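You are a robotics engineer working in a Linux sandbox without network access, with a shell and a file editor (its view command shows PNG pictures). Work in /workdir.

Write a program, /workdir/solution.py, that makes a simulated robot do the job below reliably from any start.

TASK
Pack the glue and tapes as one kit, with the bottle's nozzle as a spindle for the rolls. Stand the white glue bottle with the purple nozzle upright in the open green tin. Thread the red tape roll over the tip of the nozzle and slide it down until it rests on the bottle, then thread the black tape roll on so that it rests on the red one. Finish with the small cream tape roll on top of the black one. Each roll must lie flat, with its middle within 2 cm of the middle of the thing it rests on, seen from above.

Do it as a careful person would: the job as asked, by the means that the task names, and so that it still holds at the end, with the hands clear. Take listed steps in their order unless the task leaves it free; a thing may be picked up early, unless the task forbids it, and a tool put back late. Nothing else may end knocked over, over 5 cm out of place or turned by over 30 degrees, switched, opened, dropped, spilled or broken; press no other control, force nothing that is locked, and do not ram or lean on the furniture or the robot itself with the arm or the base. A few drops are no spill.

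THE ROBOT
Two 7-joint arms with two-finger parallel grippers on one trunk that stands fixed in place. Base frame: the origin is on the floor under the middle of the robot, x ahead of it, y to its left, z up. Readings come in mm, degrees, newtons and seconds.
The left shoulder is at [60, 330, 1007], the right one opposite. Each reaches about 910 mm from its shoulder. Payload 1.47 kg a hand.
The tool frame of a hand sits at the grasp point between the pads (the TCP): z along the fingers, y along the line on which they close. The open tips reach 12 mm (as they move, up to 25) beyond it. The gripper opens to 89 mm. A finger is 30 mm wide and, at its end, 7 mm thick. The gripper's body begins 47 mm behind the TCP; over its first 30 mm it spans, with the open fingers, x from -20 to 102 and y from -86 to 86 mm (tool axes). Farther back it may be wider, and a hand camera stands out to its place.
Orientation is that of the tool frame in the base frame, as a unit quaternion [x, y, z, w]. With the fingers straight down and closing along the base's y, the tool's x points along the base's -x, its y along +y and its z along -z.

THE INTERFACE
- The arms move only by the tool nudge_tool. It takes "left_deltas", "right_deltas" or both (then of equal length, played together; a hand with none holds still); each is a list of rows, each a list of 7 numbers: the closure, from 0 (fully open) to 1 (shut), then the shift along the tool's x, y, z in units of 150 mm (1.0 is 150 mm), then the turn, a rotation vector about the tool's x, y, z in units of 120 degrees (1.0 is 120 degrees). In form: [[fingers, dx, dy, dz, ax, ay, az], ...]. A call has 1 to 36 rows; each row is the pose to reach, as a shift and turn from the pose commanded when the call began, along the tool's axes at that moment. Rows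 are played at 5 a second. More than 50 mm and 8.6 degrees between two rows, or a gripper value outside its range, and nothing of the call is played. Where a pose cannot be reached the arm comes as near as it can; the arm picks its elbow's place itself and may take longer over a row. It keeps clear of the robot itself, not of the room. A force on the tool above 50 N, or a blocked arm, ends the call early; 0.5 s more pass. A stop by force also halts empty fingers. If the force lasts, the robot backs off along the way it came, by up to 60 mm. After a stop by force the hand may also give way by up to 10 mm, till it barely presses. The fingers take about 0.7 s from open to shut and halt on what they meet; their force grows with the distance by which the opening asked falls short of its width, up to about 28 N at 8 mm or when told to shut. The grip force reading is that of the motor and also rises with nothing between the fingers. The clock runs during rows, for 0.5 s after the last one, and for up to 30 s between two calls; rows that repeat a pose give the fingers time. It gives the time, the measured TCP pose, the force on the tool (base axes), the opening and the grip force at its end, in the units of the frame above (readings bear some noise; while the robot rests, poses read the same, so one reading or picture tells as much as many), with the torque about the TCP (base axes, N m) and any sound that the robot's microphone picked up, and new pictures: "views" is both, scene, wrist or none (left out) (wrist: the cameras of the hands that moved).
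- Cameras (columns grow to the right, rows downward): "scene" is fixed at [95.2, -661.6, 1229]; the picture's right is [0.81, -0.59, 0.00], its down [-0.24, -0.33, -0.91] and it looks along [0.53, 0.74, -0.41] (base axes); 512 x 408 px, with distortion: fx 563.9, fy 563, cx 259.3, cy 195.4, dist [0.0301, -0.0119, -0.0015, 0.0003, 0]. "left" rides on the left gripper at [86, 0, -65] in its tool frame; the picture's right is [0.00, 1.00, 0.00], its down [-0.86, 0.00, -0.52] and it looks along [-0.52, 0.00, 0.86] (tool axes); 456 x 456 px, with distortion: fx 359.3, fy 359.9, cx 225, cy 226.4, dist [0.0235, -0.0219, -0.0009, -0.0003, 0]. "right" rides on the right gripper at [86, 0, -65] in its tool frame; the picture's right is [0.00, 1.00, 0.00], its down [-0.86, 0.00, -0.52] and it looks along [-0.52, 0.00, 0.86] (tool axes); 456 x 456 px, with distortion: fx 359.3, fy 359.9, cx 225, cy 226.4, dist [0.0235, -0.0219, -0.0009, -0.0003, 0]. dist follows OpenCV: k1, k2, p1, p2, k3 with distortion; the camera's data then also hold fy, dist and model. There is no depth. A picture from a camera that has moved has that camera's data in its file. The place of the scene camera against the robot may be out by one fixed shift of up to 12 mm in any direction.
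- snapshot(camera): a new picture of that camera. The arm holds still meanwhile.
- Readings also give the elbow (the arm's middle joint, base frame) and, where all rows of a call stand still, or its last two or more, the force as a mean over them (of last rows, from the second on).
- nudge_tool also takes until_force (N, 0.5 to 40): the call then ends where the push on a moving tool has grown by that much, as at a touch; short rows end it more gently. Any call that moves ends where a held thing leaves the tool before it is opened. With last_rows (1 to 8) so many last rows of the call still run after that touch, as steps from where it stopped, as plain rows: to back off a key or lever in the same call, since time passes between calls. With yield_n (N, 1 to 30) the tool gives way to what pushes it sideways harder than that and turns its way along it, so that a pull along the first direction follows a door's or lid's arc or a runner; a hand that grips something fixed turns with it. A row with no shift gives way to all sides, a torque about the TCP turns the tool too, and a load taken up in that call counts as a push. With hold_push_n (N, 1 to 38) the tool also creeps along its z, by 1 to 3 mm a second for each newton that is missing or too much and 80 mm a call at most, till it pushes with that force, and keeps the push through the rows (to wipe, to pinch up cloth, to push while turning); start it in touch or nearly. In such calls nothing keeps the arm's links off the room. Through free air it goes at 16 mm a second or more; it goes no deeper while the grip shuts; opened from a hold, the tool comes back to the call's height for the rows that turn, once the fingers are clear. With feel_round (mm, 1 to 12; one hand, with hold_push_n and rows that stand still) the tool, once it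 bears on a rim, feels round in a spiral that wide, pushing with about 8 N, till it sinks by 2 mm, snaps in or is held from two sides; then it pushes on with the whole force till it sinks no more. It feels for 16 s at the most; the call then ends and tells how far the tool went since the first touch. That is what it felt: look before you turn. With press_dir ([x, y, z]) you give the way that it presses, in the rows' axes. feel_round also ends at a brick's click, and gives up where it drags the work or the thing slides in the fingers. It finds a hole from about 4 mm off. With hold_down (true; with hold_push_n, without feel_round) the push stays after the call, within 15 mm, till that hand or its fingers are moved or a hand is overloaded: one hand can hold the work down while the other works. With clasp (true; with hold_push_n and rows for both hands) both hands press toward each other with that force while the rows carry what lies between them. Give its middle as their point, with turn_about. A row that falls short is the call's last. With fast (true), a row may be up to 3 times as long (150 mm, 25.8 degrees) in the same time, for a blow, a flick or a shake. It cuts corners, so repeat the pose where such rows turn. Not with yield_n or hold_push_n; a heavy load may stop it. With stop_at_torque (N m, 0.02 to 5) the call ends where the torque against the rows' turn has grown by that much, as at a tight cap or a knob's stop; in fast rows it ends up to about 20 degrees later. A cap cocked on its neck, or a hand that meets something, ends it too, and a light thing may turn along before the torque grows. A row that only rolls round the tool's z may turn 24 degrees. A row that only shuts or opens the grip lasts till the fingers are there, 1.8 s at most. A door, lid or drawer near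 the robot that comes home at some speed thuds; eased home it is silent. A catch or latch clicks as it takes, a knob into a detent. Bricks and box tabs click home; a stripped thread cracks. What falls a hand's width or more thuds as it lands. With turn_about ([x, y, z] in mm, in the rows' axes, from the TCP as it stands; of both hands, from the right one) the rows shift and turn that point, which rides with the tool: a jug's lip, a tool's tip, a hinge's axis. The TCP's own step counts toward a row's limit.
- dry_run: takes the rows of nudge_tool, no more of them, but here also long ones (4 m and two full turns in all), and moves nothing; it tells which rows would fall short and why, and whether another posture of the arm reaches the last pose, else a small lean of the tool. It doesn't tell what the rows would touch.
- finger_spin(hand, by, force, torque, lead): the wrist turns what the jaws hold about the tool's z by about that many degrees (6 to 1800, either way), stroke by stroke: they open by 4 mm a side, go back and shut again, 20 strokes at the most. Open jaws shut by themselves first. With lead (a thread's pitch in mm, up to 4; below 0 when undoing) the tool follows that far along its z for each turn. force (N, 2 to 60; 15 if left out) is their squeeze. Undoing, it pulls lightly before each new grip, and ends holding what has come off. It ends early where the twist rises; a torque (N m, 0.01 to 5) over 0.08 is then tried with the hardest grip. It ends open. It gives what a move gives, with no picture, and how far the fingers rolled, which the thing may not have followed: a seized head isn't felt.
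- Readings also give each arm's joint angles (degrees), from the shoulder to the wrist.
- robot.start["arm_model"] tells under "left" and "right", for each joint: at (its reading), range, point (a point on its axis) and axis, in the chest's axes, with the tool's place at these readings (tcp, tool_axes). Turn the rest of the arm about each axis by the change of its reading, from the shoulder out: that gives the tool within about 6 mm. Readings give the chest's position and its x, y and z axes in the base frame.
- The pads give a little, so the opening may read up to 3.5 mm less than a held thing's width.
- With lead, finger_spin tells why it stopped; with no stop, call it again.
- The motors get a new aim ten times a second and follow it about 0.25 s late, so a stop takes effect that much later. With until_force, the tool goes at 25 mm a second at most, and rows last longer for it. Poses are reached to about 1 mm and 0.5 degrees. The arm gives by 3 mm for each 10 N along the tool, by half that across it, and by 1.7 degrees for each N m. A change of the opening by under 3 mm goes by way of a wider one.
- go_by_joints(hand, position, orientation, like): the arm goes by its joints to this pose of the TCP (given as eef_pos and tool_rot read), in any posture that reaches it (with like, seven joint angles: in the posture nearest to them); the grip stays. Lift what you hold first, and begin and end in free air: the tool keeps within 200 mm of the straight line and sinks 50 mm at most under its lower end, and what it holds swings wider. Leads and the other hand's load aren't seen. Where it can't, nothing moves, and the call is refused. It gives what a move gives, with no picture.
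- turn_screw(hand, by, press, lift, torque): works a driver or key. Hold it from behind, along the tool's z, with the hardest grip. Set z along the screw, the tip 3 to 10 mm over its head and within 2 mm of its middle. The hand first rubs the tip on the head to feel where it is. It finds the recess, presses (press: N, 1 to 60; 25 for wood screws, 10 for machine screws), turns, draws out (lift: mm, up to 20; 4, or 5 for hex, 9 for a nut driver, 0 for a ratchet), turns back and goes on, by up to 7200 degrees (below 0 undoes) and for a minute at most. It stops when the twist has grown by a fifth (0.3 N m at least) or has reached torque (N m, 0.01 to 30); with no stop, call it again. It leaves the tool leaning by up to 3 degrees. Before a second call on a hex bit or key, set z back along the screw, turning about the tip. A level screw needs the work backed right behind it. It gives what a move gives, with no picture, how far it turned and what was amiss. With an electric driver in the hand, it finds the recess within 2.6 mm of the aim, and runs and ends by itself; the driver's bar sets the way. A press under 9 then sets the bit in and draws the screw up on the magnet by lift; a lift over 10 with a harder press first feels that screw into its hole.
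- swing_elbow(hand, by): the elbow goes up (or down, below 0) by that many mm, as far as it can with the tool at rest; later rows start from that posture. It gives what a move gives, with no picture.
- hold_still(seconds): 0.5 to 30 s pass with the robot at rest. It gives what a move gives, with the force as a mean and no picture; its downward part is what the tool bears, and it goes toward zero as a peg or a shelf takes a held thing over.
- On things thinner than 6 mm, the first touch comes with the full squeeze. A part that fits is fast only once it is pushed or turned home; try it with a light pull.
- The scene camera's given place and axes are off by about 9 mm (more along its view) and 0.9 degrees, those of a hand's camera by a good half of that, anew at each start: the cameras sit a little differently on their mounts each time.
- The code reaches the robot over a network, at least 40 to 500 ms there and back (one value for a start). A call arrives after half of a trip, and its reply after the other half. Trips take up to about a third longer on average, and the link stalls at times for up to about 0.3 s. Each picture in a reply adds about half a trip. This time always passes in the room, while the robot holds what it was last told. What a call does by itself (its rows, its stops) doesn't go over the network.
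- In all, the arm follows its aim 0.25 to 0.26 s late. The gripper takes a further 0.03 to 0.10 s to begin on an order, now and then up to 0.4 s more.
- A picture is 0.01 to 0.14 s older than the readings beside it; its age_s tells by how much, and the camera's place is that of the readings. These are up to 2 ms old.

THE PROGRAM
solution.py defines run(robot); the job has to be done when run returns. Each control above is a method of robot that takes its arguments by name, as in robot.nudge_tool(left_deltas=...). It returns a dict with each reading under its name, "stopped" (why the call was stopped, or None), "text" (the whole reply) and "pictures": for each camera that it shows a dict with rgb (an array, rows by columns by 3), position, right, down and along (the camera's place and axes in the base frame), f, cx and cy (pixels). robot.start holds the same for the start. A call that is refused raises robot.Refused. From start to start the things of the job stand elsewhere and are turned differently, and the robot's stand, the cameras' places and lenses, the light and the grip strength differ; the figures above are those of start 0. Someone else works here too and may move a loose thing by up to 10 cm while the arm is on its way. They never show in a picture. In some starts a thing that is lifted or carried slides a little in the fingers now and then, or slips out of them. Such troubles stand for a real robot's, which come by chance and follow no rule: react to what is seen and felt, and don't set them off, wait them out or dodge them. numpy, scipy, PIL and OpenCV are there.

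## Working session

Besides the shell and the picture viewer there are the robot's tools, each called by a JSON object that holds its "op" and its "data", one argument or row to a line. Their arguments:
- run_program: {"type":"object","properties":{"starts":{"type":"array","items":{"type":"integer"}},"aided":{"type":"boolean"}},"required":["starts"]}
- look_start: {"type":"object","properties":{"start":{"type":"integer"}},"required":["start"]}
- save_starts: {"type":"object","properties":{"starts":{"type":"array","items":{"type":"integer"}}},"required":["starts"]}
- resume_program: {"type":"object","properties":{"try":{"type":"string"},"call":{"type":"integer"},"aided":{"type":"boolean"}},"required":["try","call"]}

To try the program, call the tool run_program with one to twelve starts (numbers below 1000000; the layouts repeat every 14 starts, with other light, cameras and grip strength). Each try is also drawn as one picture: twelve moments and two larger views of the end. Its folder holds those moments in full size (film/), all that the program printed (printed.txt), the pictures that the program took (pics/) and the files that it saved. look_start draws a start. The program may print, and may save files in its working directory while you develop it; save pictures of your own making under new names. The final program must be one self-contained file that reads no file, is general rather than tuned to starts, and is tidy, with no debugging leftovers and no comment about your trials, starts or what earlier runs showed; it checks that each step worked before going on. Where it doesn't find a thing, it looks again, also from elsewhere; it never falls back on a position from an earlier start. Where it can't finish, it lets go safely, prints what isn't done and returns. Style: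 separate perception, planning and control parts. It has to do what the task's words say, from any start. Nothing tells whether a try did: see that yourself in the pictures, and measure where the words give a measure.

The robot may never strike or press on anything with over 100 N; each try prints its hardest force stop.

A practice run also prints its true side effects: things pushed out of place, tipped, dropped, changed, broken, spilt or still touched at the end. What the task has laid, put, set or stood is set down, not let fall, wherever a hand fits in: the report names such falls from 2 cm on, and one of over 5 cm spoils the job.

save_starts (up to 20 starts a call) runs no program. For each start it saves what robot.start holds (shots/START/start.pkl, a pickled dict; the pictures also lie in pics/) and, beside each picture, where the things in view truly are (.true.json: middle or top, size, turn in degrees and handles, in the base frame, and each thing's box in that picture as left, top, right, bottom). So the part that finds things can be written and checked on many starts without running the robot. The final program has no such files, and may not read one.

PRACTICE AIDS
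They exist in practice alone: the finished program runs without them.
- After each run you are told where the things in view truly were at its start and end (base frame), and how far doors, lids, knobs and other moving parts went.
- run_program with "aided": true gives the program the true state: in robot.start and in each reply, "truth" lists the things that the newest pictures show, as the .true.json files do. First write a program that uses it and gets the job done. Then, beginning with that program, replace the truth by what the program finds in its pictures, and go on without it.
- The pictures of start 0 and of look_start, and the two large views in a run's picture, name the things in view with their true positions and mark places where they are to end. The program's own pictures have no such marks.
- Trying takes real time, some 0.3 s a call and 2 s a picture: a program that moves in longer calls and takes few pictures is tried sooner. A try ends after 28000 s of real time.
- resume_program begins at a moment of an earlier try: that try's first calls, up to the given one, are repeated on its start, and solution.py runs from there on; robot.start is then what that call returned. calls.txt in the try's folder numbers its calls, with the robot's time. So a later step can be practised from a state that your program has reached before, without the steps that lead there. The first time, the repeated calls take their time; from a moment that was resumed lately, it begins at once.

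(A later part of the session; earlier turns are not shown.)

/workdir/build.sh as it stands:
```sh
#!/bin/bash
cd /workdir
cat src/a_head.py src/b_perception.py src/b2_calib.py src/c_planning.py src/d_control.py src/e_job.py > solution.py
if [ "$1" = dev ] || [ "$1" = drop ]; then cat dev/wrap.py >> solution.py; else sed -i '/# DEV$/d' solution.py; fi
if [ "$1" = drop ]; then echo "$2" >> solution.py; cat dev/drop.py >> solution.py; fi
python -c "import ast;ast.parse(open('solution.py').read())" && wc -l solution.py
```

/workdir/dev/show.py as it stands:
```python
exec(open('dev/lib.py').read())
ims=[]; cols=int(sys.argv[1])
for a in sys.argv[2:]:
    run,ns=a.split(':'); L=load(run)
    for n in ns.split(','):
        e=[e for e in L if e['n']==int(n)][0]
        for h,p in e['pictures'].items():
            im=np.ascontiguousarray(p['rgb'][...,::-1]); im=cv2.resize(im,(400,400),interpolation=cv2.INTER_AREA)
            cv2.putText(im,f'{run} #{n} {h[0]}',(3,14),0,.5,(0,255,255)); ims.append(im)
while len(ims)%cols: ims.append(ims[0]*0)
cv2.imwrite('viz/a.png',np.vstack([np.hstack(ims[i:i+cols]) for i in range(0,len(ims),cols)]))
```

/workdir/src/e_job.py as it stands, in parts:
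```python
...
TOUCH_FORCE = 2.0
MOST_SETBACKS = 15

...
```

{"op": "resume_program", "data": {
  "try": "015_start0",
  "call": 34,
  "aided": true
}}

```text
start 0: the program ran to its end; ended at 513 s after 161 calls; force stops 0; side effects: none; picture: runs/016_start0/film.png
truly, at the start (base frame, mm): glue bottle middle [535.0, -128.0, 820.0], turned -100.0 degrees; battery tin top [597.0, 68.0, 754.0], turned 46.0 degrees; insulating tape middle [617.0, 265.0, 759.0], turned 96.0 degrees; insulating tape middle [733.0, 253.0, 759.0], turned 41.0 degrees; paper tape roll middle [610.0, -310.0, 760.0], turned 150.0 degrees; battery tin middle [597.0, 68.0, 775.0], turned 46.0 degrees
truly, at the end (base frame, mm): glue bottle middle [599.0, 68.0, 824.0], turned 71.0 degrees; insulating tape middle [599.0, 68.0, 845.0], turned 74.0 degrees; insulating tape middle [599.0, 69.0, 864.0], turned 21.0 degrees; paper tape roll middle [598.0, 69.0, 884.0], turned -176.0 degrees; anticlockwise propeller middle [739.0, 685.0, 980.0], turned -90.0 degrees; front left motor middle [739.0, 685.0, 948.0], turned to 0.0 degrees (shut 0.0, open 360.0)
truly, parts that move: transmitter power switch slides from 0 (shut) to 8 (open) mm: 0 at the start, 0 to 0 on the way, 0 at the end; roll trim slider slides from -8 (shut) to 8 (open) mm: -0 at the start, -0 to -0 on the way, -0 at the end; pitch stick turns from 0 (shut) to 24 (open) degrees: 0 at the start, 0 to 0 on the way, 0 at the end; yaw trim slider slides from -8 (shut) to 8 (open) mm: -0 at the start, -0 to -0 on the way, -0 at the end; pitch trim slider slides from -8 (shut) to 8 (open) mm: -0 at the start, -0 to -0 on the way, -0 at the end; roll gimbal turns from 0 (shut) to 24 (open) degrees: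 -0 at the start, -0 to -0 on the way, -0 at the end; throttle stick turns from -24 (shut) to 24 (open) degrees: -24 at the start, -24 to -24 on the way, -24 at the end; throttle trim slider slides from -8 (shut) to 8 (open) mm: -0 at the start, -0 to -0 on the way, -0 at the end
```

```bash
cd /workdir && grep -n -A42 "inspect bottle" runs/016_start0/trace.txt | cut -c1-170
```

```text
83:... inspect bottle 12 Sighting(point=array([635.78241949,  99.50174828, 770.53145061]), axis=array([ 0.90807969,  0.41741006, -0.03406046]), support=np.float64(0.75))
84-... plan bottle Grasp(hand='left', heading=18.167250974644233, tilt=55, height=45.0, width=53.0, opening=65.0)
85-#59 set_upright/hover/set_opening l t293.1 [606, 296, 966] w64.9 Fz0.1
86-#60 set_upright/hover/travel l t294.2 [606, 295, 1000] w64.9 Fz-0.6
87-#61 hover/travel/travel l t297.5 [580, 91, 1000] w64.9 Fz-0.1
88-#62 set_upright/come_near l t298.8 [596, 83, 940] w64.9 Fz0.3
89-#63 set_upright/come_near l t300.3 [597, 84, 843] w64.9 Fz-0.5 pic
90-#64 pick/set_upright/feel_down l t303.8 [597, 82, 783] w64.9 Fz1.3 STOP stopped in row 12 (left hand): the force on the tool changed by as muc pic
91-#65 set_upright/feel_down l t304.7 [598, 83, 784] w64.9 Fz0.1 pic
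92-#66 set_upright/grip/set_opening l t306.4 [597, 83, 784] w52.1 Fz0.0
93-      T glu [596, 81, 771] t90 | ins [617, 265, 759] t0 | ins [733, 253, 759] t0 | pap [610, -310, 760] t0 | bat [599, 68, 775] t0
94-#67 set_upright/grip l t308.1 [598, 84, 855] w52.1 Fz-1.6 pic
95-      T glu [597, 81, 841] t90 | ins [617, 265, 759] t0 | ins [733, 253, 759] t0 | pap [610, -310, 760] t0 | bat [599, 68, 775] t0
96-... aside [(array([ 604., -121.,  750.]), -40), (array([671., -29., 750.]), -30)]
97-#68 put_aside/travel/rise l t309.9 [597, 83, 941] w52.1 Fz-1.4
98-      T glu [596, 81, 927] t90 | ins [617, 265, 759] t0 | ins [733, 253, 759] t0 | pap [610, -310, 760] t0 | bat [599, 68, 775] t0
99-#69 set_upright/put_aside/travel l t311.2 [579, 92, 1000] w52.1 Fz-1.1
100-      T glu [578, 90, 986] t90 | ins [617, 265, 759] t0 | ins [733, 253, 759] t0 | pap [610, -310, 760] t0 | bat [599, 68, 775] t0
101-#70 put_aside/travel/travel l t314.4 [593, -112, 1000] w52.1 Fz-2.1
102-      T glu [604, -121, 999] t0 | ins [617, 265, 759] t0 | ins [733, 253, 759] t0 | pap [610, -310, 760] t0 | bat [599, 68, 775] t0
103-#71 set_upright/put_aside l t316.3 [592, -112, 882] w52.1 Fz-1.8 pic
104-      T glu [603, -121, 880] t0 | ins [617, 265, 759] t0 | ins [733, 253, 759] t0 | pap [610, -310, 760] t0 | bat [599, 68, 775] t0
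105-#72 set_upright/put_aside l t317.7 [592, -113, 872] w52.1 Fz-1.6
106-      T glu [603, -122, 870] t1 | ins [617, 265, 759] t0 | ins [733, 253, 759] t0 | pap [610, -310, 760] t0 | bat [599, 68, 775] t0
107-#73 put_aside/lower l t320.0 [593, -113, 833] w52.1 Fz-1.9
108-      T glu [603, -122, 831] t1 | ins [617, 265, 759] t0 | ins [733, 253, 759] t0 | pap [610, -310, 760] t0 | bat [599, 68, 775] t0
109-#74 touch_down/lower l t322.2 [593, -114, 822] w52.1 Fz0.1 STOP stopped in row 8 (left hand): the force on the tool changed by as much
110-      T glu [604, -123, 820] t1 | ins [617, 265, 759] t0 | ins [733, 253, 759] t0 | pap [610, -310, 760] t0 | bat [599, 68, 775] t0
111-... touch bottle True 0.8
112-#75 put_aside/release/set_opening l t323.9 [593, -114, 822] w74.1 Fz0.5
113-      T glu [603, -123, 820] t0 | ins [617, 265, 759] t0 | ins [733, 253, 759] t0 | pap [610, -310, 760] t0 | bat [599, 68, 775] t0
114-#76 put_aside/release/rise l t325.8 [592, -114, 893] w74.1 Fz-0.6
115-... plan bottle Grasp(hand='right', heading=21.023583696048924, tilt=25, height=93.0, width=29.8, opening=51.8)
116-#77 park/travel/rise l t328.1 [591, -113, 941] w74.1 Fz0.1
117-#78 take_turn/park/travel l t329.2 [591, -114, 1002] w74.1 Fz0.4
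118-#79 park/travel/travel l t332.1 [430, 399, 1070] w74.1 Fz-0.2
119-      T glu [603, -123, 820] t0 | ins [617, 265, 759] t0 | ins [733, 253, 759] t0 | pap [610, -310, 760] t0
120-#80 approach/hover/set_opening r t333.4 [430, -400, 1070] w51.4 Fz0.3
121-#81 hover/travel/travel r t335.1 [598, -122, 999] w51.4 Fz-0.3
122-      T glu [603, -123, 820] t0 | ins [617, 265, 759] t0 | ins [733, 253, 759] t0 | pap [610, -310, 760] t0 | bat [599, 68, 775] t0
123-#82 watch/view/picture r t335.1 [598, -122, 999] w51.4 Fz-0.3 pic
124-#83 watch/view/picture r t335.1 [598, -122, 999] w51.4 Fz-0.3 pic
125-#84 approach/come_near r t341.6 [595, -127, 932] w51.4 Fz0.3 pic
```

View /workdir/runs/016_start0/film.png

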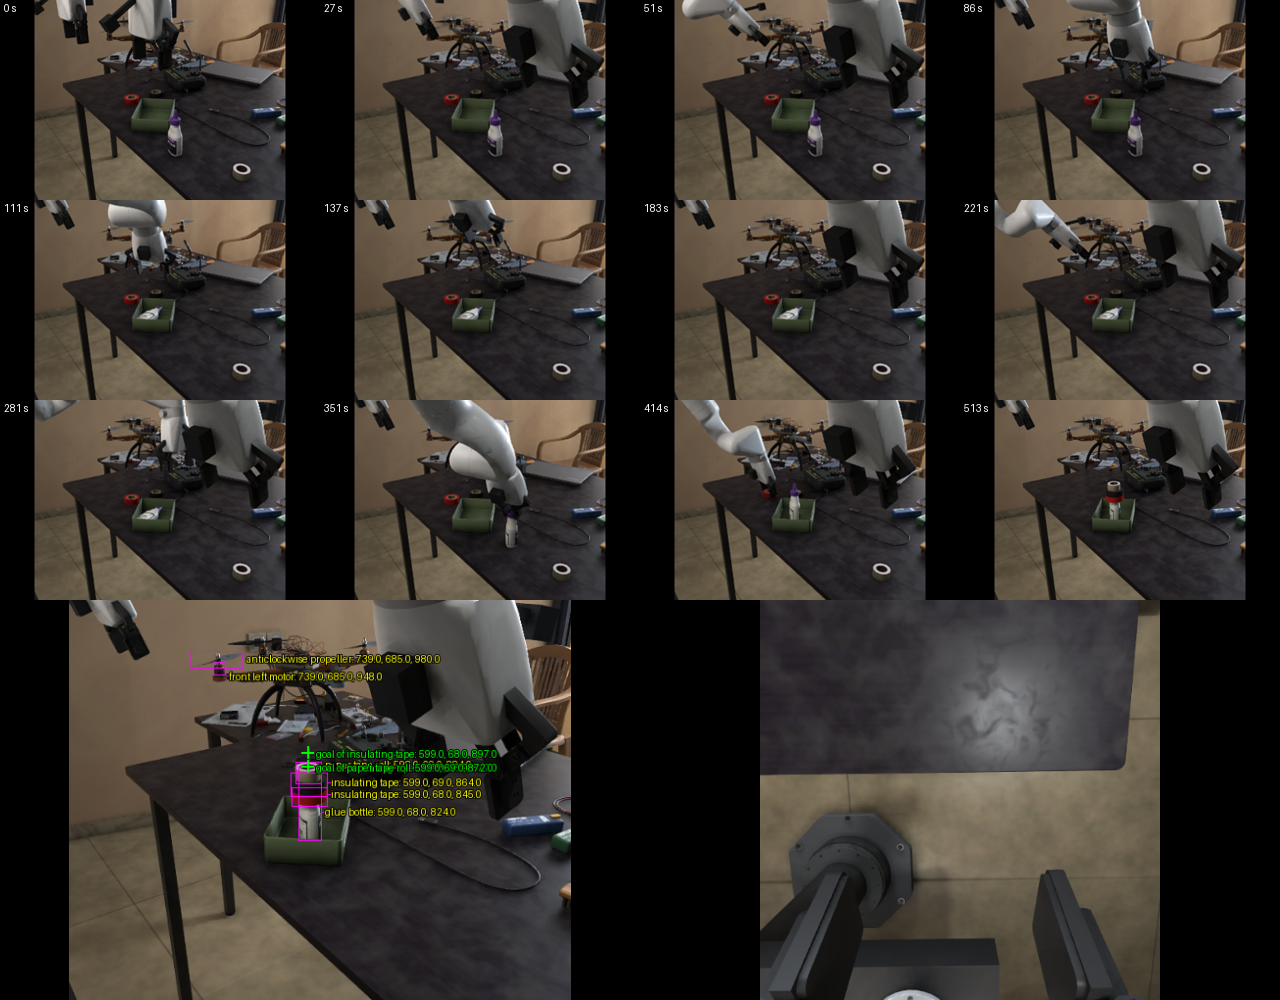

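```bash
cd /workdir && sed -i 's/^MOST_SETBACKS = 15/MOST_SETBACKS = 15/' src/e_job.py && ./build.sh drop "SEED=2; STOP=False; MOST_SETBACKS=6; NAMES=['red','black','cream']; PHASES=['carry','carry','over']"
```

```text
1634 solution.py
```

{"op": "run_program", "data": {
  "starts": [0,1,2,3,4,6,7,8,10,11],
  "aided": true
}}

```text
start 0: the program ran to its end; ended at 589 s after 175 calls; force stops 0; side effects: tape black tipped; tape black was dropped, not set down; picture: runs/017_start0/film.png
truly, at the start (base frame, mm): glue bottle middle [535.0, -128.0, 820.0], turned -100.0 degrees; battery tin top [597.0, 68.0, 754.0], turned 46.0 degrees; insulating tape middle [617.0, 265.0, 759.0], turned 96.0 degrees; insulating tape middle [733.0, 253.0, 759.0], turned 41.0 degrees; paper tape roll middle [610.0, -310.0, 760.0], turned 150.0 degrees; battery tin middle [597.0, 68.0, 775.0], turned 46.0 degrees
truly, at the end (base frame, mm): glue bottle middle [599.0, 67.0, 824.0], turned -89.0 degrees; battery tin top [597.0, 68.0, 754.0], turned 46.0 degrees; insulating tape middle [597.0, 67.0, 845.0], turned 79.0 degrees; insulating tape middle [574.0, 84.0, 784.0], turned 72.0 degrees; paper tape roll middle [610.0, -310.0, 760.0], turned 150.0 degrees; anticlockwise propeller middle [739.0, 685.0, 980.0], turned -90.0 degrees; front left motor middle [739.0, 685.0, 948.0], turned to 0.0 degrees (shut 0.0, open 360.0)
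truly, parts that move: transmitter power switch slides from 0 (shut) to 8 (open) mm: 0 at the start, 0 to 0 on the way, 0 at the end; roll trim slider slides from -8 (shut) to 8 (open) mm: -0 at the start, -0 to -0 on the way, -0 at the end; pitch stick turns from 0 (shut) to 24 (open) degrees: 0 at the start, 0 to 0 on the way, 0 at the end; yaw trim slider slides from -8 (shut) to 8 (open) mm: -0 at the start, -0 to -0 on the way, -0 at the end; pitch trim slider slides from -8 (shut) to 8 (open) mm: -0 at the start, -0 to -0 on the way, -0 at the end; roll gimbal turns from 0 (shut) to 24 (open) degrees: -0 at the start, -0 to -0 on the way, -0 at the end; throttle stick turns from -24 (shut) to 24 (open) degrees: -24 at the start, -24 to -24 on the way, -24 at the end; throttle trim slider slides from -8 (shut) to 8 (open) mm: -0 at the start, -0 to -0 on the way, -0 at the end
While threading the black roll onto the red one: it slipped out of the fingers.
Gave up: it is nowhere to be seen.
Not done: threading the black roll onto the red one.
Not done: laying the cream roll on the black one.

start 1: the program ran to its end; ended at 948 s after 259 calls; force stops 0; side effects: paper tape was dropped, not set down; picture: runs/017_start1/film.png
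truly, at the start (base frame, mm): glue bottle middle [490.0, -40.0, 820.0], turned 35.0 degrees; battery tin top [620.0, 20.0, 754.0], turned -90.0 degrees; insulating tape middle [711.0, 336.0, 759.0], turned 84.0 degrees; insulating tape middle [547.0, 154.0, 759.0], turned 94.0 degrees; paper tape roll middle [514.0, 39.0, 760.0], turned -171.0 degrees; battery tin middle [620.0, 20.0, 775.0], turned -90.0 degrees; anticlockwise propeller middle [739.0, 685.0, 980.0], turned -90.0 degrees; earphone splitter middle [766.0, 424.0, 753.0], turned 165.0 degrees
truly, at the end (base frame, mm): glue bottle middle [620.0, 20.0, 824.0], turned 36.0 degrees; battery tin top [620.0, 20.0, 754.0], turned -90.0 degrees; insulating tape middle [620.0, 20.0, 845.0], turned 54.0 degrees; insulating tape middle [621.0, 19.0, 864.0], turned 95.0 degrees; paper tape roll middle [569.0, 45.0, 774.0], turned -90.0 degrees; anticlockwise propeller middle [739.0, 685.0, 980.0], turned -90.0 degrees
truly, parts that move: transmitter power switch slides from 0 (shut) to 8 (open) mm: 0 at the start, 0 to 0 on the way, 0 at the end; roll trim slider slides from -8 (shut) to 8 (open) mm: -0 at the start, -0 to -0 on the way, -0 at the end; bind button slides from 0 (shut) to 2 (open) mm: -0 at the start, -0 to -0 on the way, -0 at the end; front right motor turns from 0 (shut) to 360 (open) degrees: -0 at the start, -0 to -0 on the way, -0 at the end; pitch stick turns from 0 (shut) to 24 (open) degrees: 0 at the start, 0 to 0 on the way, 0 at the end; yaw trim slider slides from -8 (shut) to 8 (open) mm: -0 at the start, -0 to -0 on the way, -0 at the end; pitch trim slider slides from -8 (shut) to 8 (open) mm: -0 at the start, -0 to -0 on the way, -0 at the end; sprung minus contact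 slides from 0 (shut) to 5 (open) mm: -0 at the start, -0 to -0 on the way, -0 at the end
While laying the cream roll on the black one: it slipped out of the fingers.
While laying the cream roll on the black one: no hand can get at it.
Gave up: it is nowhere to be seen.
Not done: laying the cream roll on the black one.

start 2: the program ran to its end; ended at 324 s after 127 calls; force stops 0; side effects: paper tape was dropped, not set down; picture: runs/017_start2/film.png
truly, at the start (base frame, mm): glue bottle middle [695.0, -245.0, 820.0], turned -152.0 degrees; battery tin top [582.0, 17.0, 754.0], turned -19.0 degrees; insulating tape middle [649.0, 161.0, 759.0], turned 13.0 degrees; insulating tape middle [542.0, 185.0, 759.0], turned 24.0 degrees; paper tape roll middle [534.0, -112.0, 760.0], turned -95.0 degrees; battery tin middle [582.0, 17.0, 775.0], turned -19.0 degrees
truly, at the end (base frame, mm): glue bottle middle [583.0, 17.0, 824.0], turned -126.0 degrees; battery tin top [582.0, 17.0, 754.0], turned -19.0 degrees; insulating tape middle [583.0, 17.0, 845.0], turned -3.0 degrees; insulating tape middle [584.0, 16.0, 864.0], turned 11.0 degrees; paper tape roll middle [530.0, 20.0, 764.0], turned -4.0 degrees
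truly, parts that move: transmitter power switch slides from 0 (shut) to 8 (open) mm: 0 at the start, 0 to 0 on the way, 0 at the end; roll trim slider slides from -8 (shut) to 8 (open) mm: -0 at the start, -0 to -0 on the way, -0 at the end; bind button slides from 0 (shut) to 2 (open) mm: -0 at the start, -0 to -0 on the way, -0 at the end; pitch stick turns from 0 (shut) to 24 (open) degrees: 0 at the start, 0 to 0 on the way, 0 at the end; yaw trim slider slides from -8 (shut) to 8 (open) mm: -0 at the start, -0 to -0 on the way, -0 at the end; roll gimbal turns from 0 (shut) to 24 (open) degrees: -0 at the start, -0 to -0 on the way, -0 at the end
While laying the cream roll on the black one: it slipped out of the fingers.
While laying the cream roll on the black one: no hand can get at it.
While laying the cream roll on the black one: no hand can get at it.
While laying the cream roll on the black one: no hand can get at it.
While laying the cream roll on the black one: no hand can get at it.
While laying the cream roll on the black one: no hand can get at it.
Gave up: too much went wrong.
Not done: laying the cream roll on the black one.

start 3: the program ran to its end; ended at 189 s after 60 calls; force stops 0; side effects: tape red tipped; tape red was dropped, not set down; picture: runs/017_start3/film.png
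truly, at the start (base frame, mm): glue bottle middle [688.0, -200.0, 820.0], turned -25.0 degrees; battery tin top [574.0, 137.0, 754.0], turned 73.0 degrees; insulating tape middle [725.0, 217.0, 759.0], turned -143.0 degrees; insulating tape middle [615.0, 481.0, 759.0], turned 59.0 degrees; paper tape roll middle [553.0, -222.0, 760.0], turned -76.0 degrees; battery tin middle [574.0, 137.0, 775.0], turned 73.0 degrees
truly, at the end (base frame, mm): glue bottle middle [574.0, 135.0, 824.0], turned 17.0 degrees; battery tin top [574.0, 139.0, 754.0], turned 73.0 degrees; insulating tape middle [570.0, 185.0, 763.0], turned 110.0 degrees; insulating tape middle [615.0, 481.0, 759.0], turned 59.0 degrees; paper tape roll middle [553.0, -222.0, 760.0], turned -76.0 degrees; battery tin middle [574.0, 139.0, 775.0], turned 73.0 degrees
truly, parts that move: transmitter power switch slides from 0 (shut) to 8 (open) mm: 0 at the start, 0 to 0 on the way, 0 at the end; roll trim slider slides from -8 (shut) to 8 (open) mm: -0 at the start, -0 to -0 on the way, -0 at the end; pitch stick turns from 0 (shut) to 24 (open) degrees: 0 at the start, 0 to 0 on the way, 0 at the end; roll gimbal turns from 0 (shut) to 24 (open) degrees: -0 at the start, -0 to -0 on the way, -0 at the end; pitch trim slider slides from -8 (shut) to 8 (open) mm: -0 at the start, -0 to -0 on the way, -0 at the end; right channel knob turns from 0 (shut) to 270 (open) degrees: 0 at the start, 0 to 0 on the way, 0 at the end; front right motor turns from 0 (shut) to 360 (open) degrees: -0 at the start, -0 to -0 on the way, -0 at the end; antenna turns from 0 (shut) to 90 (open) degrees: 0 at the start, 0 to 0 on the way, 0 at the end
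While threading the red roll onto the bottle: it slipped out of the fingers.
While threading the red roll onto the bottle: no hand can get at it.
While threading the red roll onto the bottle: no hand can get at it.
While threading the red roll onto the bottle: no hand can get at it.
While threading the red roll onto the bottle: no hand can get at it.
While threading the red roll onto the bottle: no hand can get at it.
Gave up: too much went wrong.
Not done: threading the red roll onto the bottle.
Not done: threading the black roll onto the red one.
Not done: laying the cream roll on the black one.

start 4: the program ran to its end; ended at 319 s after 116 calls; force stops 0; side effects: none; picture: runs/017_start4/film.png
truly, at the start (base frame, mm): glue bottle middle [715.0, -363.0, 820.0], turned -178.0 degrees; battery tin top [666.0, 21.0, 754.0], turned -125.0 degrees; insulating tape middle [671.0, 258.0, 759.0], turned 140.0 degrees; insulating tape middle [862.0, 298.0, 759.0], turned -89.0 degrees; paper tape roll middle [698.0, -278.0, 760.0], turned 83.0 degrees; battery tin middle [666.0, 21.0, 775.0], turned -125.0 degrees
truly, at the end (base frame, mm): glue bottle middle [665.0, 21.0, 824.0], turned -144.0 degrees; battery tin top [666.0, 21.0, 754.0], turned -125.0 degrees; insulating tape middle [665.0, 22.0, 845.0], turned 118.0 degrees; insulating tape middle [667.0, 21.0, 864.0], turned -116.0 degrees; paper tape roll middle [667.0, 20.0, 884.0], turned 108.0 degrees
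truly, parts that move: transmitter power switch slides from 0 (shut) to 8 (open) mm: 0 at the start, 0 to 0 on the way, 0 at the end; bind button slides from 0 (shut) to 2 (open) mm: -0 at the start, -0 to -0 on the way, -0 at the end; roll trim slider slides from -8 (shut) to 8 (open) mm: -0 at the start, -0 to -0 on the way, -0 at the end; pitch stick turns from 0 (shut) to 24 (open) degrees: 0 at the start, 0 to 0 on the way, 0 at the end; pitch trim slider slides from -8 (shut) to 8 (open) mm: -0 at the start, -0 to -0 on the way, -0 at the end; throttle trim slider slides from -8 (shut) to 8 (open) mm: -0 at the start, -0 to -0 on the way, -0 at the end; roll gimbal turns from 0 (shut) to 24 (open) degrees: -0 at the start, -0 to -0 on the way, -0 at the end; right channel knob turns from 0 (shut) to 270 (open) degrees: 0 at the start, 0 to 0 on the way, 0 at the end
While threading the black roll onto the red one: it slipped out of the fingers.

start 6: the program ran to its end; ended at 750 s after 215 calls; force stops 0; side effects: tape black was dropped, not set down; paper tape was dropped, not set down; picture: runs/017_start6/film.png
truly, at the start (base frame, mm): glue bottle middle [803.0, -406.0, 820.0], turned 103.0 degrees; battery tin top [720.0, 20.0, 754.0], turned -90.0 degrees; insulating tape middle [596.0, 106.0, 759.0], turned -110.0 degrees; insulating tape middle [858.0, 306.0, 759.0], turned 62.0 degrees; paper tape roll middle [570.0, -190.0, 760.0], turned 6.0 degrees
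truly, at the end (base frame, mm): glue bottle middle [719.0, 20.0, 824.0], turned 137.0 degrees; battery tin top [720.0, 20.0, 754.0], turned -90.0 degrees; insulating tape middle [719.0, 19.0, 845.0], turned -113.0 degrees; insulating tape middle [720.0, 19.0, 864.0], turned 50.0 degrees; paper tape roll middle [734.0, -41.0, 774.0], turned 35.0 degrees
truly, parts that move: transmitter power switch slides from 0 (shut) to 8 (open) mm: 0 at the start, 0 to 0 on the way, 0 at the end; roll trim slider slides from -8 (shut) to 8 (open) mm: -0 at the start, -0 to -0 on the way, -0 at the end; bind button slides from 0 (shut) to 2 (open) mm: -0 at the start, -0 to -0 on the way, -0 at the end; pitch stick turns from 0 (shut) to 24 (open) degrees: 0 at the start, 0 to 0 on the way, 0 at the end; roll gimbal turns from 0 (shut) to 24 (open) degrees: -0 at the start, -0 to -0 on the way, -0 at the end; pitch trim slider slides from -8 (shut) to 8 (open) mm: -0 at the start, -0 to -0 on the way, -0 at the end; yaw trim slider slides from -8 (shut) to 8 (open) mm: -0 at the start, -0 to -0 on the way, -0 at the end; sprung minus contact slides from 0 (shut) to 5 (open) mm: -0 at the start, -0 to -0 on the way, -0 at the end
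While threading the black roll onto the red one: it slipped out of the fingers.
While laying the cream roll on the black one: it slipped out of the fingers.
Gave up: it is nowhere to be seen.
Not done: laying the cream roll on the black one.

start 7: the program ran to its end; ended at 186 s after 62 calls; force stops 0; side effects: tape red tipped; tape red was dropped, not set down; picture: runs/017_start7/film.png
truly, at the start (base frame, mm): glue bottle middle [706.0, -168.0, 820.0], turned 56.0 degrees; battery tin top [685.0, 24.0, 754.0], turned 130.0 degrees; insulating tape middle [605.0, 352.0, 759.0], turned -69.0 degrees; insulating tape middle [719.0, 455.0, 759.0], turned 11.0 degrees; paper tape roll middle [673.0, -317.0, 760.0], turned 163.0 degrees; battery tin middle [685.0, 24.0, 775.0], turned 130.0 degrees
truly, at the end (base frame, mm): glue bottle middle [689.0, 18.0, 824.0], turned 60.0 degrees; battery tin top [685.0, 24.0, 754.0], turned 130.0 degrees; insulating tape middle [672.0, 72.0, 763.0], turned -155.0 degrees; insulating tape middle [719.0, 455.0, 759.0], turned 11.0 degrees; paper tape roll middle [673.0, -317.0, 760.0], turned 163.0 degrees
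truly, parts that move: transmitter power switch slides from 0 (shut) to 8 (open) mm: 0 at the start, 0 to 0 on the way, 0 at the end
While threading the red roll onto the bottle: it slipped out of the fingers.
While threading the red roll onto the bottle: no hand can get at it.
While threading the red roll onto the bottle: no hand can get at it.
While threading the red roll onto the bottle: no hand can get at it.
While threading the red roll onto the bottle: no hand can get at it.
While threading the red roll onto the bottle: no hand can get at it.
Gave up: too much went wrong.
Not done: threading the red roll onto the bottle.
Not done: threading the black roll onto the red one.
Not done: laying the cream roll on the black one.

start 8: the program ran to its end; ended at 564 s after 170 calls; force stops 0; side effects: tape black tipped; tape black was dropped, not set down; picture: runs/017_start8/film.png
truly, at the start (base frame, mm): glue bottle middle [608.0, -388.0, 820.0], turned 176.0 degrees; battery tin top [532.0, -96.0, 754.0], turned -178.0 degrees; insulating tape middle [495.0, 66.0, 759.0], turned 18.0 degrees; insulating tape middle [642.0, 119.0, 759.0], turned -129.0 degrees; paper tape roll middle [582.0, -308.0, 760.0], turned -130.0 degrees; battery tin middle [532.0, -96.0, 775.0], turned -178.0 degrees
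truly, at the end (base frame, mm): glue bottle middle [533.0, -96.0, 824.0], turned -151.0 degrees; battery tin top [532.0, -96.0, 754.0], turned -178.0 degrees; insulating tape middle [532.0, -97.0, 845.0], turned 10.0 degrees; insulating tape middle [487.0, -124.0, 785.0], turned 81.0 degrees; paper tape roll middle [582.0, -308.0, 760.0], turned -130.0 degrees; battery tin middle [532.0, -96.0, 775.0], turned -178.0 degrees
truly, parts that move: transmitter power switch slides from 0 (shut) to 8 (open) mm: 0 at the start, 0 to 0 on the way, 0 at the end; roll trim slider slides from -8 (shut) to 8 (open) mm: -0 at the start, -0 to -0 on the way, -0 at the end; yaw trim slider slides from -8 (shut) to 8 (open) mm: -0 at the start, -0 to -0 on the way, -0 at the end; pitch stick turns from 0 (shut) to 24 (open) degrees: 0 at the start, 0 to 0 on the way, 0 at the end; pitch trim slider slides from -8 (shut) to 8 (open) mm: -0 at the start, -0 to -0 on the way, -0 at the end; throttle stick turns from -24 (shut) to 24 (open) degrees: -24 at the start, -24 to -24 on the way, -24 at the end; throttle trim slider slides from -8 (shut) to 8 (open) mm: -0 at the start, -0 to -0 on the way, -0 at the end; roll gimbal turns from 0 (shut) to 24 (open) degrees: -0 at the start, -0 to -0 on the way, -0 at the end
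While threading the black roll onto the red one: it slipped out of the fingers.
Gave up: it is nowhere to be seen.
Not done: threading the black roll onto the red one.
Not done: laying the cream roll on the black one.

start 10: the program ran to its end; ended at 611 s after 172 calls; force stops 0; side effects: tape red tipped; glue bottle tipped; battery tin was pushed out of place; tape red was dropped, not set down; picture: runs/017_start10/film.png
truly, at the start (base frame, mm): glue bottle middle [827.0, -253.0, 820.0], turned -6.0 degrees; battery tin top [674.0, 28.0, 754.0], turned 117.0 degrees; insulating tape middle [720.0, 222.0, 759.0], turned 12.0 degrees; insulating tape middle [723.0, 428.0, 759.0], turned -92.0 degrees; paper tape roll middle [759.0, -270.0, 760.0], turned -166.0 degrees
truly, at the end (base frame, mm): glue bottle middle [680.0, 90.0, 789.0], turned 7.0 degrees; insulating tape middle [620.0, 121.0, 785.0], turned -49.0 degrees; insulating tape middle [723.0, 428.0, 759.0], turned -92.0 degrees; paper tape roll middle [759.0, -270.0, 760.0], turned -166.0 degrees
truly, parts that move: transmitter power switch slides from 0 (shut) to 8 (open) mm: 0 at the start, 0 to 0 on the way, 0 at the end; roll trim slider slides from -8 (shut) to 8 (open) mm: -0 at the start, -0 to -0 on the way, -0 at the end; bind button slides from 0 (shut) to 2 (open) mm: -0 at the start, -0 to -0 on the way, -0 at the end; pitch stick turns from 0 (shut) to 24 (open) degrees: 0 at the start, 0 to 0 on the way, 0 at the end; yaw trim slider slides from -8 (shut) to 8 (open) mm: -0 at the start, -0 to -0 on the way, -0 at the end; pitch trim slider slides from -8 (shut) to 8 (open) mm: -0 at the start, -0 to -0 on the way, -0 at the end; roll gimbal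 turns from 0 (shut) to 24 (open) degrees: -0 at the start, -0 to -0 on the way, -0 at the end; throttle trim slider slides from -8 (shut) to 8 (open) mm: -0 at the start, -0 to -0 on the way, -0 at the end
While threading the red roll onto the bottle: it slipped out of the fingers.
While threading the red roll onto the bottle: no hand can get at it.
While threading the red roll onto the bottle: no hand can get at it.
While threading the red roll onto the bottle: it slipped out of the fingers.
Gave up: it is nowhere to be seen.
Not done: threading the red roll onto the bottle.
Not done: threading the black roll onto the red one.
Not done: laying the cream roll on the black one.

start 11: the program ran to its end; ended at 289 s after 100 calls; force stops 0; side effects: tape red tipped; tape red was dropped, not set down; picture: runs/017_start11/film.png
truly, at the start (base frame, mm): glue bottle middle [668.0, -79.0, 820.0], turned -65.0 degrees; battery tin top [525.0, 64.0, 754.0], turned 20.0 degrees; insulating tape middle [580.0, 314.0, 759.0], turned 139.0 degrees; insulating tape middle [640.0, 454.0, 759.0], turned -107.0 degrees; paper tape roll middle [594.0, -70.0, 760.0], turned 28.0 degrees; battery tin middle [525.0, 64.0, 775.0], turned 20.0 degrees
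truly, at the end (base frame, mm): glue bottle middle [526.0, 63.0, 824.0], turned -48.0 degrees; battery tin top [525.0, 64.0, 754.0], turned 20.0 degrees; insulating tape middle [473.0, 60.0, 763.0], turned -77.0 degrees; insulating tape middle [640.0, 454.0, 759.0], turned -107.0 degrees; paper tape roll middle [594.0, -70.0, 760.0], turned 28.0 degrees
truly, parts that move: transmitter power switch slides from 0 (shut) to 8 (open) mm: 0 at the start, 0 to 0 on the way, 0 at the end; roll trim slider slides from -8 (shut) to 8 (open) mm: -0 at the start, -0 to -0 on the way, -0 at the end; roll gimbal turns from 0 (shut) to 24 (open) degrees: -0 at the start, -0 to -0 on the way, -0 at the end; yaw trim slider slides from -8 (shut) to 8 (open) mm: -0 at the start, -0 to -0 on the way, -0 at the end; bind button slides from 0 (shut) to 2 (open) mm: -0 at the start, -0 to -0 on the way, -0 at the end; sprung minus contact slides from 0 (shut) to 5 (open) mm: -0 at the start, -0 to -0 on the way, -0 at the end
While threading the red roll onto the bottle: it slipped out of the fingers.
While threading the red roll onto the bottle: no hand can get at it.
While threading the red roll onto the bottle: no hand can get at it.
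While threading the red roll onto the bottle: no hand can get at it.
While threading the red roll onto the bottle: no hand can get at it.
While threading the red roll onto the bottle: no hand can get at it.
Gave up: too much went wrong.
Not done: threading the red roll onto the bottle.
Not done: threading the black roll onto the red one.
Not done: laying the cream roll on the black one.
```

```bash
cd /workdir && for r in runs/017_*; do echo == $r; grep -E "DROPPED|inspect " $r/trace.txt | grep -v "^#" | cut -c1-330 | sed -e 's/np.float64//' | head -3; done; echo; grep -A75 DROPPED runs/017_start10/trace.txt | grep -v "inspect/look_round" | cut -c1-200; echo; grep -B8 -A3 "cream roll on the black one: it slipped" runs/017_start6/trace.txt | cut -c1-200
```

```text
== runs/017_start0
... DROPPED black over 28 [('glu', [599.0, 67.0, 824.0], 0), ('ins', [597.0, 67.0, 845.0], 7), ('ins', [574.0, 84.0, 784.0], 90), ('pap', [610.0, -310.0, 760.0], 0), ('bat', [597.0, 68.0, 775.0], 0)]
... inspect black 0 None
... inspect black 0 None
== runs/017_start1
... DROPPED cream carry 21 [('glu', [620.0, 20.0, 824.0], 0), ('ins', [620.0, 20.0, 845.0], 0), ('ins', [621.0, 19.0, 864.0], 0), ('pap', [569.0, 45.0, 774.0], 90), ('bat', [620.0, 20.0, 775.0], 0)]
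... inspect cream 2 None
... inspect cream 2 None
== runs/017_start10
... DROPPED red carry 14 [('glu', [674.0, 27.0, 824.0], 0), ('ins', [630.0, 59.0, 763.0], 0), ('ins', [723.0, 428.0, 759.0], 0), ('pap', [759.0, -270.0, 760.0], 0), ('bat', [674.0, 28.0, 775.0], 0)]
... inspect red 4 None
... inspect red 0 None
== runs/017_start11
... DROPPED red carry 14 [('glu', [526.0, 63.0, 824.0], 0), ('ins', [473.0, 60.0, 763.0], 180), ('ins', [640.0, 454.0, 759.0], 0), ('pap', [594.0, -70.0, 760.0], 0), ('bat', [525.0, 64.0, 775.0], 0)]
== runs/017_start2
... DROPPED cream carry 1 [('glu', [583.0, 17.0, 824.0], 0), ('ins', [583.0, 17.0, 845.0], 0), ('ins', [584.0, 16.0, 864.0], 0), ('pap', [530.0, 20.0, 764.0], 180), ('bat', [582.0, 17.0, 775.0], 0)]
== runs/017_start3
... DROPPED red carry 52 [('glu', [574.0, 135.0, 824.0], 0), ('ins', [570.0, 185.0, 763.0], 180), ('ins', [615.0, 481.0, 759.0], 0), ('pap', [553.0, -222.0, 760.0], 0), ('bat', [574.0, 139.0, 775.0], 0)]
== runs/017_start4
... DROPPED black carry 9 [('glu', [665.0, 21.0, 824.0], 0), ('ins', [663.0, 22.0, 845.0], 6), ('ins', [649.0, 168.0, 759.0], 0), ('pap', [698.0, -278.0, 760.0], 0), ('bat', [666.0, 21.0, 775.0], 0)]
== runs/017_start6
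... DROPPED cream over 31 [('glu', [719.0, 20.0, 824.0], 0), ('ins', [719.0, 19.0, 845.0], 1), ('ins', [720.0, 19.0, 864.0], 1), ('pap', [734.0, -41.0, 774.0], 90), ('bat', [720.0, 20.0, 775.0], 0)]
... inspect cream 0 None
... inspect cream 0 None
== runs/017_start7
... DROPPED red carry 31 [('glu', [689.0, 18.0, 824.0], 0), ('ins', [672.0, 72.0, 763.0], 180), ('ins', [719.0, 455.0, 759.0], 0), ('pap', [673.0, -317.0, 760.0], 0), ('bat', [685.0, 24.0, 775.0], 0)]
== runs/017_start8
... DROPPED black over 15 [('glu', [533.0, -96.0, 824.0], 0), ('ins', [532.0, -97.0, 845.0], 4), ('ins', [487.0, -124.0, 785.0], 90), ('pap', [582.0, -308.0, 760.0], 0), ('bat', [532.0, -96.0, 775.0], 0)]
... inspect black 0 None
... inspect black 0 None

... DROPPED red carry 14 [('glu', [674.0, 27.0, 824.0], 0), ('ins', [630.0, 59.0, 763.0], 0), ('ins', [723.0, 428.0, 759.0], 0), ('pap', [759.0, -270.0, 760.0], 0), ('bat', [674.0, 28.0, 775.0], 0)]
>>> While threading the red roll onto the bottle: it slipped out of the fingers.
#49 start_over/let_go/set_opening l t151.2 [621, 52, 937] w88.7 Fz0.1
#50 take_turn/rise l t152.1 [620, 52, 940] w88.7 Fz0.0
#51 survey/travel l t153.3 [621, 51, 1001] w88.7 Fz0.6
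#52 survey/travel/travel l t155.2 [619, 254, 1070] w88.7 Fz-0.8
#53 survey/view/picture l t155.2 [619, 254, 1070] w88.7 Fz-0.8 pic
... plan red None
>>> While threading the red roll onto the bottle: no hand can get at it.
#54 survey/travel/travel l t160.8 [620, 255, 1070] w88.7 Fz-0.7
#55 survey/view/picture l t160.8 [620, 255, 1070] w88.7 Fz-0.7 pic
... plan red None
>>> While threading the red roll onto the bottle: no hand can get at it.
#56 survey/travel/travel l t166.1 [620, 255, 1070] w88.7 Fz0.5
#57 survey/view/picture l t166.1 [620, 255, 1070] w88.7 Fz0.5 pic
... plan red Grasp(hand='left', heading=294.5737422060944, tilt=40, height=3.0, width=61.0, opening=83.0)
#58 approach/hover/set_opening l t171.5 [620, 255, 1070] w82.8 Fz-0.5
#59 hover/travel/travel l t174.1 [628, 65, 999] w82.8 Fz-0.1
#60 watch/view/picture l t174.1 [628, 65, 999] w82.8 Fz-0.1 pic
#61 come_near l t179.2 [626, 66, 842] w82.8 Fz-0.4 pic
#62 approach/feel_down l t186.8 [628, 66, 786] w82.8 Fz0.3 STOP stopped in row 12 (left hand): the force on the tool changed by as muc pic
      T glu [674, 27, 824] t0 | ins [630, 60, 763] t0 | ins [723, 428, 759] t0 | pap [759, -270, 760] t0 | bat [674, 29, 775] t0
#63 feel_down l t187.6 [628, 67, 788] w82.8 Fz-0.1 pic
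#64 pick/grip/set_opening l t192.0 [628, 66, 790] w63.9 Fz2.4
      T glu [683, 28, 824] t0 | ins [634, 59, 764] t0 | ins [723, 428, 759] t0 | pap [759, -270, 760] t0 | bat [683, 29, 775] t0
#65 grip l t193.6 [626, 67, 859] w64.6 Fz-4.1 pic
      T glu [722, -15, 816] t78 | ins [632, 63, 830] t15 | ins [723, 428, 759] t0 | pap [759, -270, 760] t0 | bat [680, 44, 813] t23
... hold changed red [ 4.2  0.3 -2.5] 14.3 1.0
#66 carry l t195.4 [627, 68, 939] w0.0 Fz1.0 STOP stopped in row 4 (left hand): the held thing left the tool; the comman
      T glu [680, 90, 789] t74 | ins [618, 115, 786] t98 | ins [723, 428, 759] t0 | pap [759, -270, 760] t0 | bat [660, 109, 775] t0
>>> While threading the red roll onto the bottle: it slipped out of the fingers.
#67 start_over/let_go/set_opening l t196.8 [626, 68, 937] w88.7 Fz-0.6
      T glu [680, 90, 789] t74 | ins [620, 121, 785] t90 | ins [723, 428, 759] t0 | pap [759, -270, 760] t0 | bat [660, 109, 775] t0
#68 survey/travel l t198.1 [628, 68, 997] w88.7 Fz-0.5
#69 survey/travel/travel l t200.7 [620, 255, 1070] w88.7 Fz0.0
#70 survey/view/picture l t200.7 [620, 255, 1070] w88.7 Fz0.0 pic
#71 park/travel/travel l t206.5 [430, 400, 1070] w88.7 Fz0.6
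      T glu [680, 90, 789] t74 | ins [620, 121, 785] t90 | ins [723, 428, 759] t0 | pap [759, -270, 760] t0
#72 survey/travel/travel r t208.7 [619, -256, 1070] w51.4 Fz0.2
#73 survey/view/picture r t208.7 [619, -256, 1070] w51.4 Fz0.2 pic
#74 park/travel/travel r t212.5 [430, -400, 1070] w51.4 Fz-0.3
#75 survey/travel/travel l t214.2 [560, 39, 1071] w88.7 Fz0.2
      T glu [680, 90, 789] t74 | ins [620, 121, 785] t90 | ins [723, 428, 759] t0 | pap [759, -270, 760] t0 | bat [660, 109, 775] t0
#76 survey/view/picture l t214.2 [560, 39, 1071] w88.7 Fz0.2 pic
#77 park/travel/travel l t219.7 [430, 400, 1070] w88.7 Fz0.5
      T glu [680, 90, 789] t74 | ins [620, 121, 785] t90 | ins [723, 428, 759] t0 | pap [759, -270, 760] t0
#78 survey/travel/travel r t222.1 [560, -41, 1070] w51.4 Fz-0.4
      T glu [680, 90, 789] t74 | ins [620, 121, 785] t90 | ins [723, 428, 759] t0 | pap [759, -270, 760] t0 | bat [660, 109, 775] t0
#79 survey/view/picture r t222.1 [560, -41, 1070] w51.4 Fz-0.4 pic
#80 park/travel/travel r t229.4 [431, -400, 1070] w51.4 Fz-0.2
      T glu [680, 90, 789] t74 | ins [620, 121, 785] t90 | ins [723, 428, 759] t0 | pap [759, -270, 760] t0
#81 survey/travel/travel l t231.3 [721, 329, 1070] w88.7 Fz-0.8
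      T glu [680, 90, 789] t74 | ins [620, 121, 785] t90 | ins [723, 428, 759] t0 | pap [759, -270, 760] t0 | bat [660, 109, 775] t0
#82 survey/view/picture l t231.3 [721, 329, 1070] w88.7 Fz-0.8 pic
#83 park/travel/travel l t237.2 [430, 399, 1070] w88.7 Fz0.9
      T glu [680, 90, 789] t74 | ins [620, 121, 785] t90 | ins [723, 428, 759] t0 | pap [759, -270, 760] t0
#84 survey/travel/travel r t238.9 [721, -329, 1070] w51.4 Fz-0.3
#85 survey/view/picture r t238.9 [721, -329, 1070] w51.4 Fz-0.3 pic
#86 park/travel/travel r t243.4 [430, -400, 1071] w51.4 Fz0.3
#87 survey/travel/travel l t244.9 [521, 400, 1070] w88.7 Fz-0.2
      T glu [680, 90, 789] t74 | ins [620, 121, 785] t90 | ins [723, 428, 759] t0 | pap [759, -270, 760] t0 | bat [660, 109, 775] t0
#88 survey/view/picture l t244.9 [521, 400, 1070] w88.7 Fz-0.2 pic
#89 park/travel/travel l t250.1 [430, 399, 1070] w88.7 Fz-0.4
      T glu [680, 90, 789] t74 | ins [620, 121, 785] t90 | ins [723, 428, 759] t0 | pap [759, -270, 760] t0
#90 survey/travel/travel r t252.2 [520, -400, 1070] w51.4 Fz0.0
#91 survey/view/picture r t252.2 [520, -400, 1070] w51.4 Fz0.0 pic
#92 park/travel/travel r t257.0 [431, -400, 1069] w51.4 Fz0.1
#93 survey/travel/travel l t258.9 [700, 119, 1070] w88.7 Fz0.9
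      T glu [680, 90, 789] t74 | ins [620, 121, 785] t90 | ins [723, 428, 759] t0 | pap [759, -270, 760] t0 | bat [660, 109, 775] t0
#94 survey/view/picture l t258.9 [700, 119, 1070] w88.7 Fz0.9 pic
#95 park/travel/travel l t265.2 [429, 400, 1070] w88.7 Fz-0.8
      T glu [680, 90, 789] t74 | ins [620, 121, 785] t90 | ins [723, 428, 759] t0 | pap [759, -270, 760] t0
#96 survey/travel/travel r t267.1 [700, -120, 1069] w51.4 Fz-0.4
      T glu [680, 90, 789] t74 | ins [620, 121, 785] t90 | ins [723, 428, 759] t0 | pap [759, -270, 760] t0 | bat [660, 109, 775] t0
#97 survey/view/picture r t267.1 [700, -120, 1069] w51.4 Fz-0.4 pic
#98 park/travel/travel r t271.4 [430, -400, 1070] w51.4 Fz0.4

#109 carry r t314.5 [565, -190, 941] w41.8 Fz-0.4
      T glu [719, 20, 824] t0 | ins [719, 19, 845] t0 | ins [721, 19, 864] t0 | pap [569, -189, 920] t0 | bat [720, 20, 775] t0
#110 carry r t317.0 [662, -9, 938] w41.8 Fz-0.9 pic
      T glu [719, 20, 824] t0 | ins [719, 19, 845] t0 | ins [721, 19, 864] t0 | pap [666, -7, 918] t0 | bat [720, 20, 775] t0
#111 pack/thread r t319.4 [714, 18, 940] w53.4 Fz-0.8
      T glu [719, 20, 824] t0 | ins [719, 19, 845] t1 | ins [720, 19, 864] t1 | pap [734, -41, 774] t90 | bat [720, 20, 775] t0
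#112 pack/thread r t320.7 [714, 18, 940] w0.1 Fz-0.5 pic
... DROPPED cream over 31 [('glu', [719.0, 20.0, 824.0], 0), ('ins', [719.0, 19.0, 845.0], 1), ('ins', [720.0, 19.0, 864.0], 1), ('pap', [734.0, -41.0, 774.0], 90), ('bat', [720.0, 20.0, 775.0], 0)]
>>> While laying the cream roll on the black one: it slipped out of the fingers.
#113 start_over/let_go/set_opening r t322.4 [714, 18, 940] w88.3 Fz-0.1
#114 take_turn/rise r t323.4 [715, 19, 941] w88.3 Fz-0.7
#115 survey/travel r t324.5 [715, 19, 1000] w88.3 Fz-0.1
```

```bash
cd /workdir && grep -B22 -A6 "black roll onto the red one: it slipped" runs/017_start6/trace.txt | cut -c1-200; grep -A14 "black roll onto the red one: it slipped" runs/017_start6/trace.txt | tail -8| cut -c1-200;  python dev/show.py 4 017_start10:57,60,61,63 017_start11:48 017_start3:45 017_start7:47 017_start2:112 2>&1 | tail -1; grep DROPPED -B1 runs/017_start{11,3,7,2,0,8,1,6}/trace.txt | grep -o "start[0-9]*/trace.txt-#[0-9]*"
```

```text
#65 take_turn/rise l t212.2 [713, 20, 938] w84.1 Fz0.5
#66 in_place/look_round l t213.4 [720, 19, 965] w84.1 Fz0.2 pic
... review red 0.7 -1.2 3.1 0.94
... plan black Grasp(hand='left', heading=-1.8956156829946993, tilt=25, height=3.0, width=61.0, opening=83.0)
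#67 approach/hover/set_opening l t216.3 [720, 20, 965] w83.2 Fz0.6
#68 hover/travel l t217.4 [720, 19, 1000] w83.2 Fz-0.1
#69 hover/travel/travel l t218.8 [841, 304, 1002] w83.2 Fz0.2
      T glu [719, 20, 824] t0 | ins [718, 19, 845] t2 | ins [858, 306, 759] t0 | pap [570, -190, 760] t0
#70 watch/view/picture l t218.8 [841, 304, 1002] w83.2 Fz0.2 pic
#71 watch/view/picture l t218.8 [841, 304, 1002] w83.2 Fz0.2 pic
... plan black Grasp(hand='left', heading=-1.787185374319905, tilt=30, height=3.0, width=61.0, opening=83.0)
#72 approach/hover/set_opening l t226.5 [842, 304, 1001] w83.2 Fz-0.2
#73 hover/travel/travel l t227.8 [853, 305, 1002] w83.2 Fz0.0
#74 watch/view/picture l t227.8 [853, 305, 1002] w83.2 Fz0.0 pic
#75 come_near l t232.8 [852, 304, 836] w83.2 Fz0.1 pic
#76 approach/feel_down l t238.3 [853, 305, 780] w83.2 Fz0.4 pic
#77 pick/grip/set_opening l t242.4 [853, 305, 780] w62.1 Fz0.4
      T glu [719, 20, 824] t0 | ins [718, 19, 845] t2 | ins [858, 305, 760] t0 | pap [570, -190, 760] t0
#78 grip l t244.1 [854, 306, 850] w62.1 Fz-0.3 pic
      T glu [719, 20, 824] t0 | ins [718, 19, 845] t2 | ins [859, 306, 830] t0 | pap [570, -190, 760] t0
#79 carry l t246.6 [855, 305, 941] w0.1 Fz-0.2 STOP stopped in row 4 (left hand): the held thing left the tool; the comman heard:thud
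      T glu [719, 20, 824] t0 | ins [718, 19, 845] t2 | ins [857, 302, 759] t0 | pap [570, -190, 760] t0
>>> While threading the black roll onto the red one: it slipped out of the fingers.
#80 start_over/let_go/set_opening l t248.1 [855, 305, 941] w88.8 Fz0.1
#81 survey/travel l t249.2 [854, 305, 1000] w88.8 Fz-0.8
#82 survey/travel/travel l t251.3 [619, 255, 1072] w88.8 Fz-0.8
      T glu [719, 20, 824] t0 | ins [718, 19, 845] t2 | ins [857, 302, 759] t0 | pap [570, -190, 760] t0 | bat [720, 20, 775] t0
#83 survey/view/picture l t251.3 [619, 255, 1072] w88.8 Fz-0.8 pic
... plan black Grasp(hand='left', heading=-2.0700978057821753, tilt=30, height=3.0, width=61.0, opening=83.0)
#84 approach/hover/set_opening l t256.0 [620, 255, 1072] w82.9 Fz0.3
#85 hover/travel/travel l t258.1 [852, 301, 1002] w82.9 Fz0.2
      T glu [719, 20, 824] t0 | ins [718, 19, 845] t2 | ins [857, 302, 759] t0 | pap [570, -190, 760] t0
#86 watch/view/picture l t258.1 [852, 301, 1002] w82.9 Fz0.2 pic
#87 come_near l t262.8 [851, 302, 838] w82.9 Fz0.4 pic
#88 approach/feel_down l t268.1 [852, 299, 780] w82.9 Fz-0.4 pic
#89 pick/grip/set_opening l t272.2 [852, 300, 780] w59.8 Fz0.1
      T glu [719, 20, 824] t0 | ins [718, 19, 845] t2 | ins [857, 299, 760] t0 | pap [570, -190, 760] t0
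start11/trace.txt-#56
start3/trace.txt-#46
start7/trace.txt-#48
start2/trace.txt-#94
start0/trace.txt-#78
start1/trace.txt-#84
start6/trace.txt-#112
```

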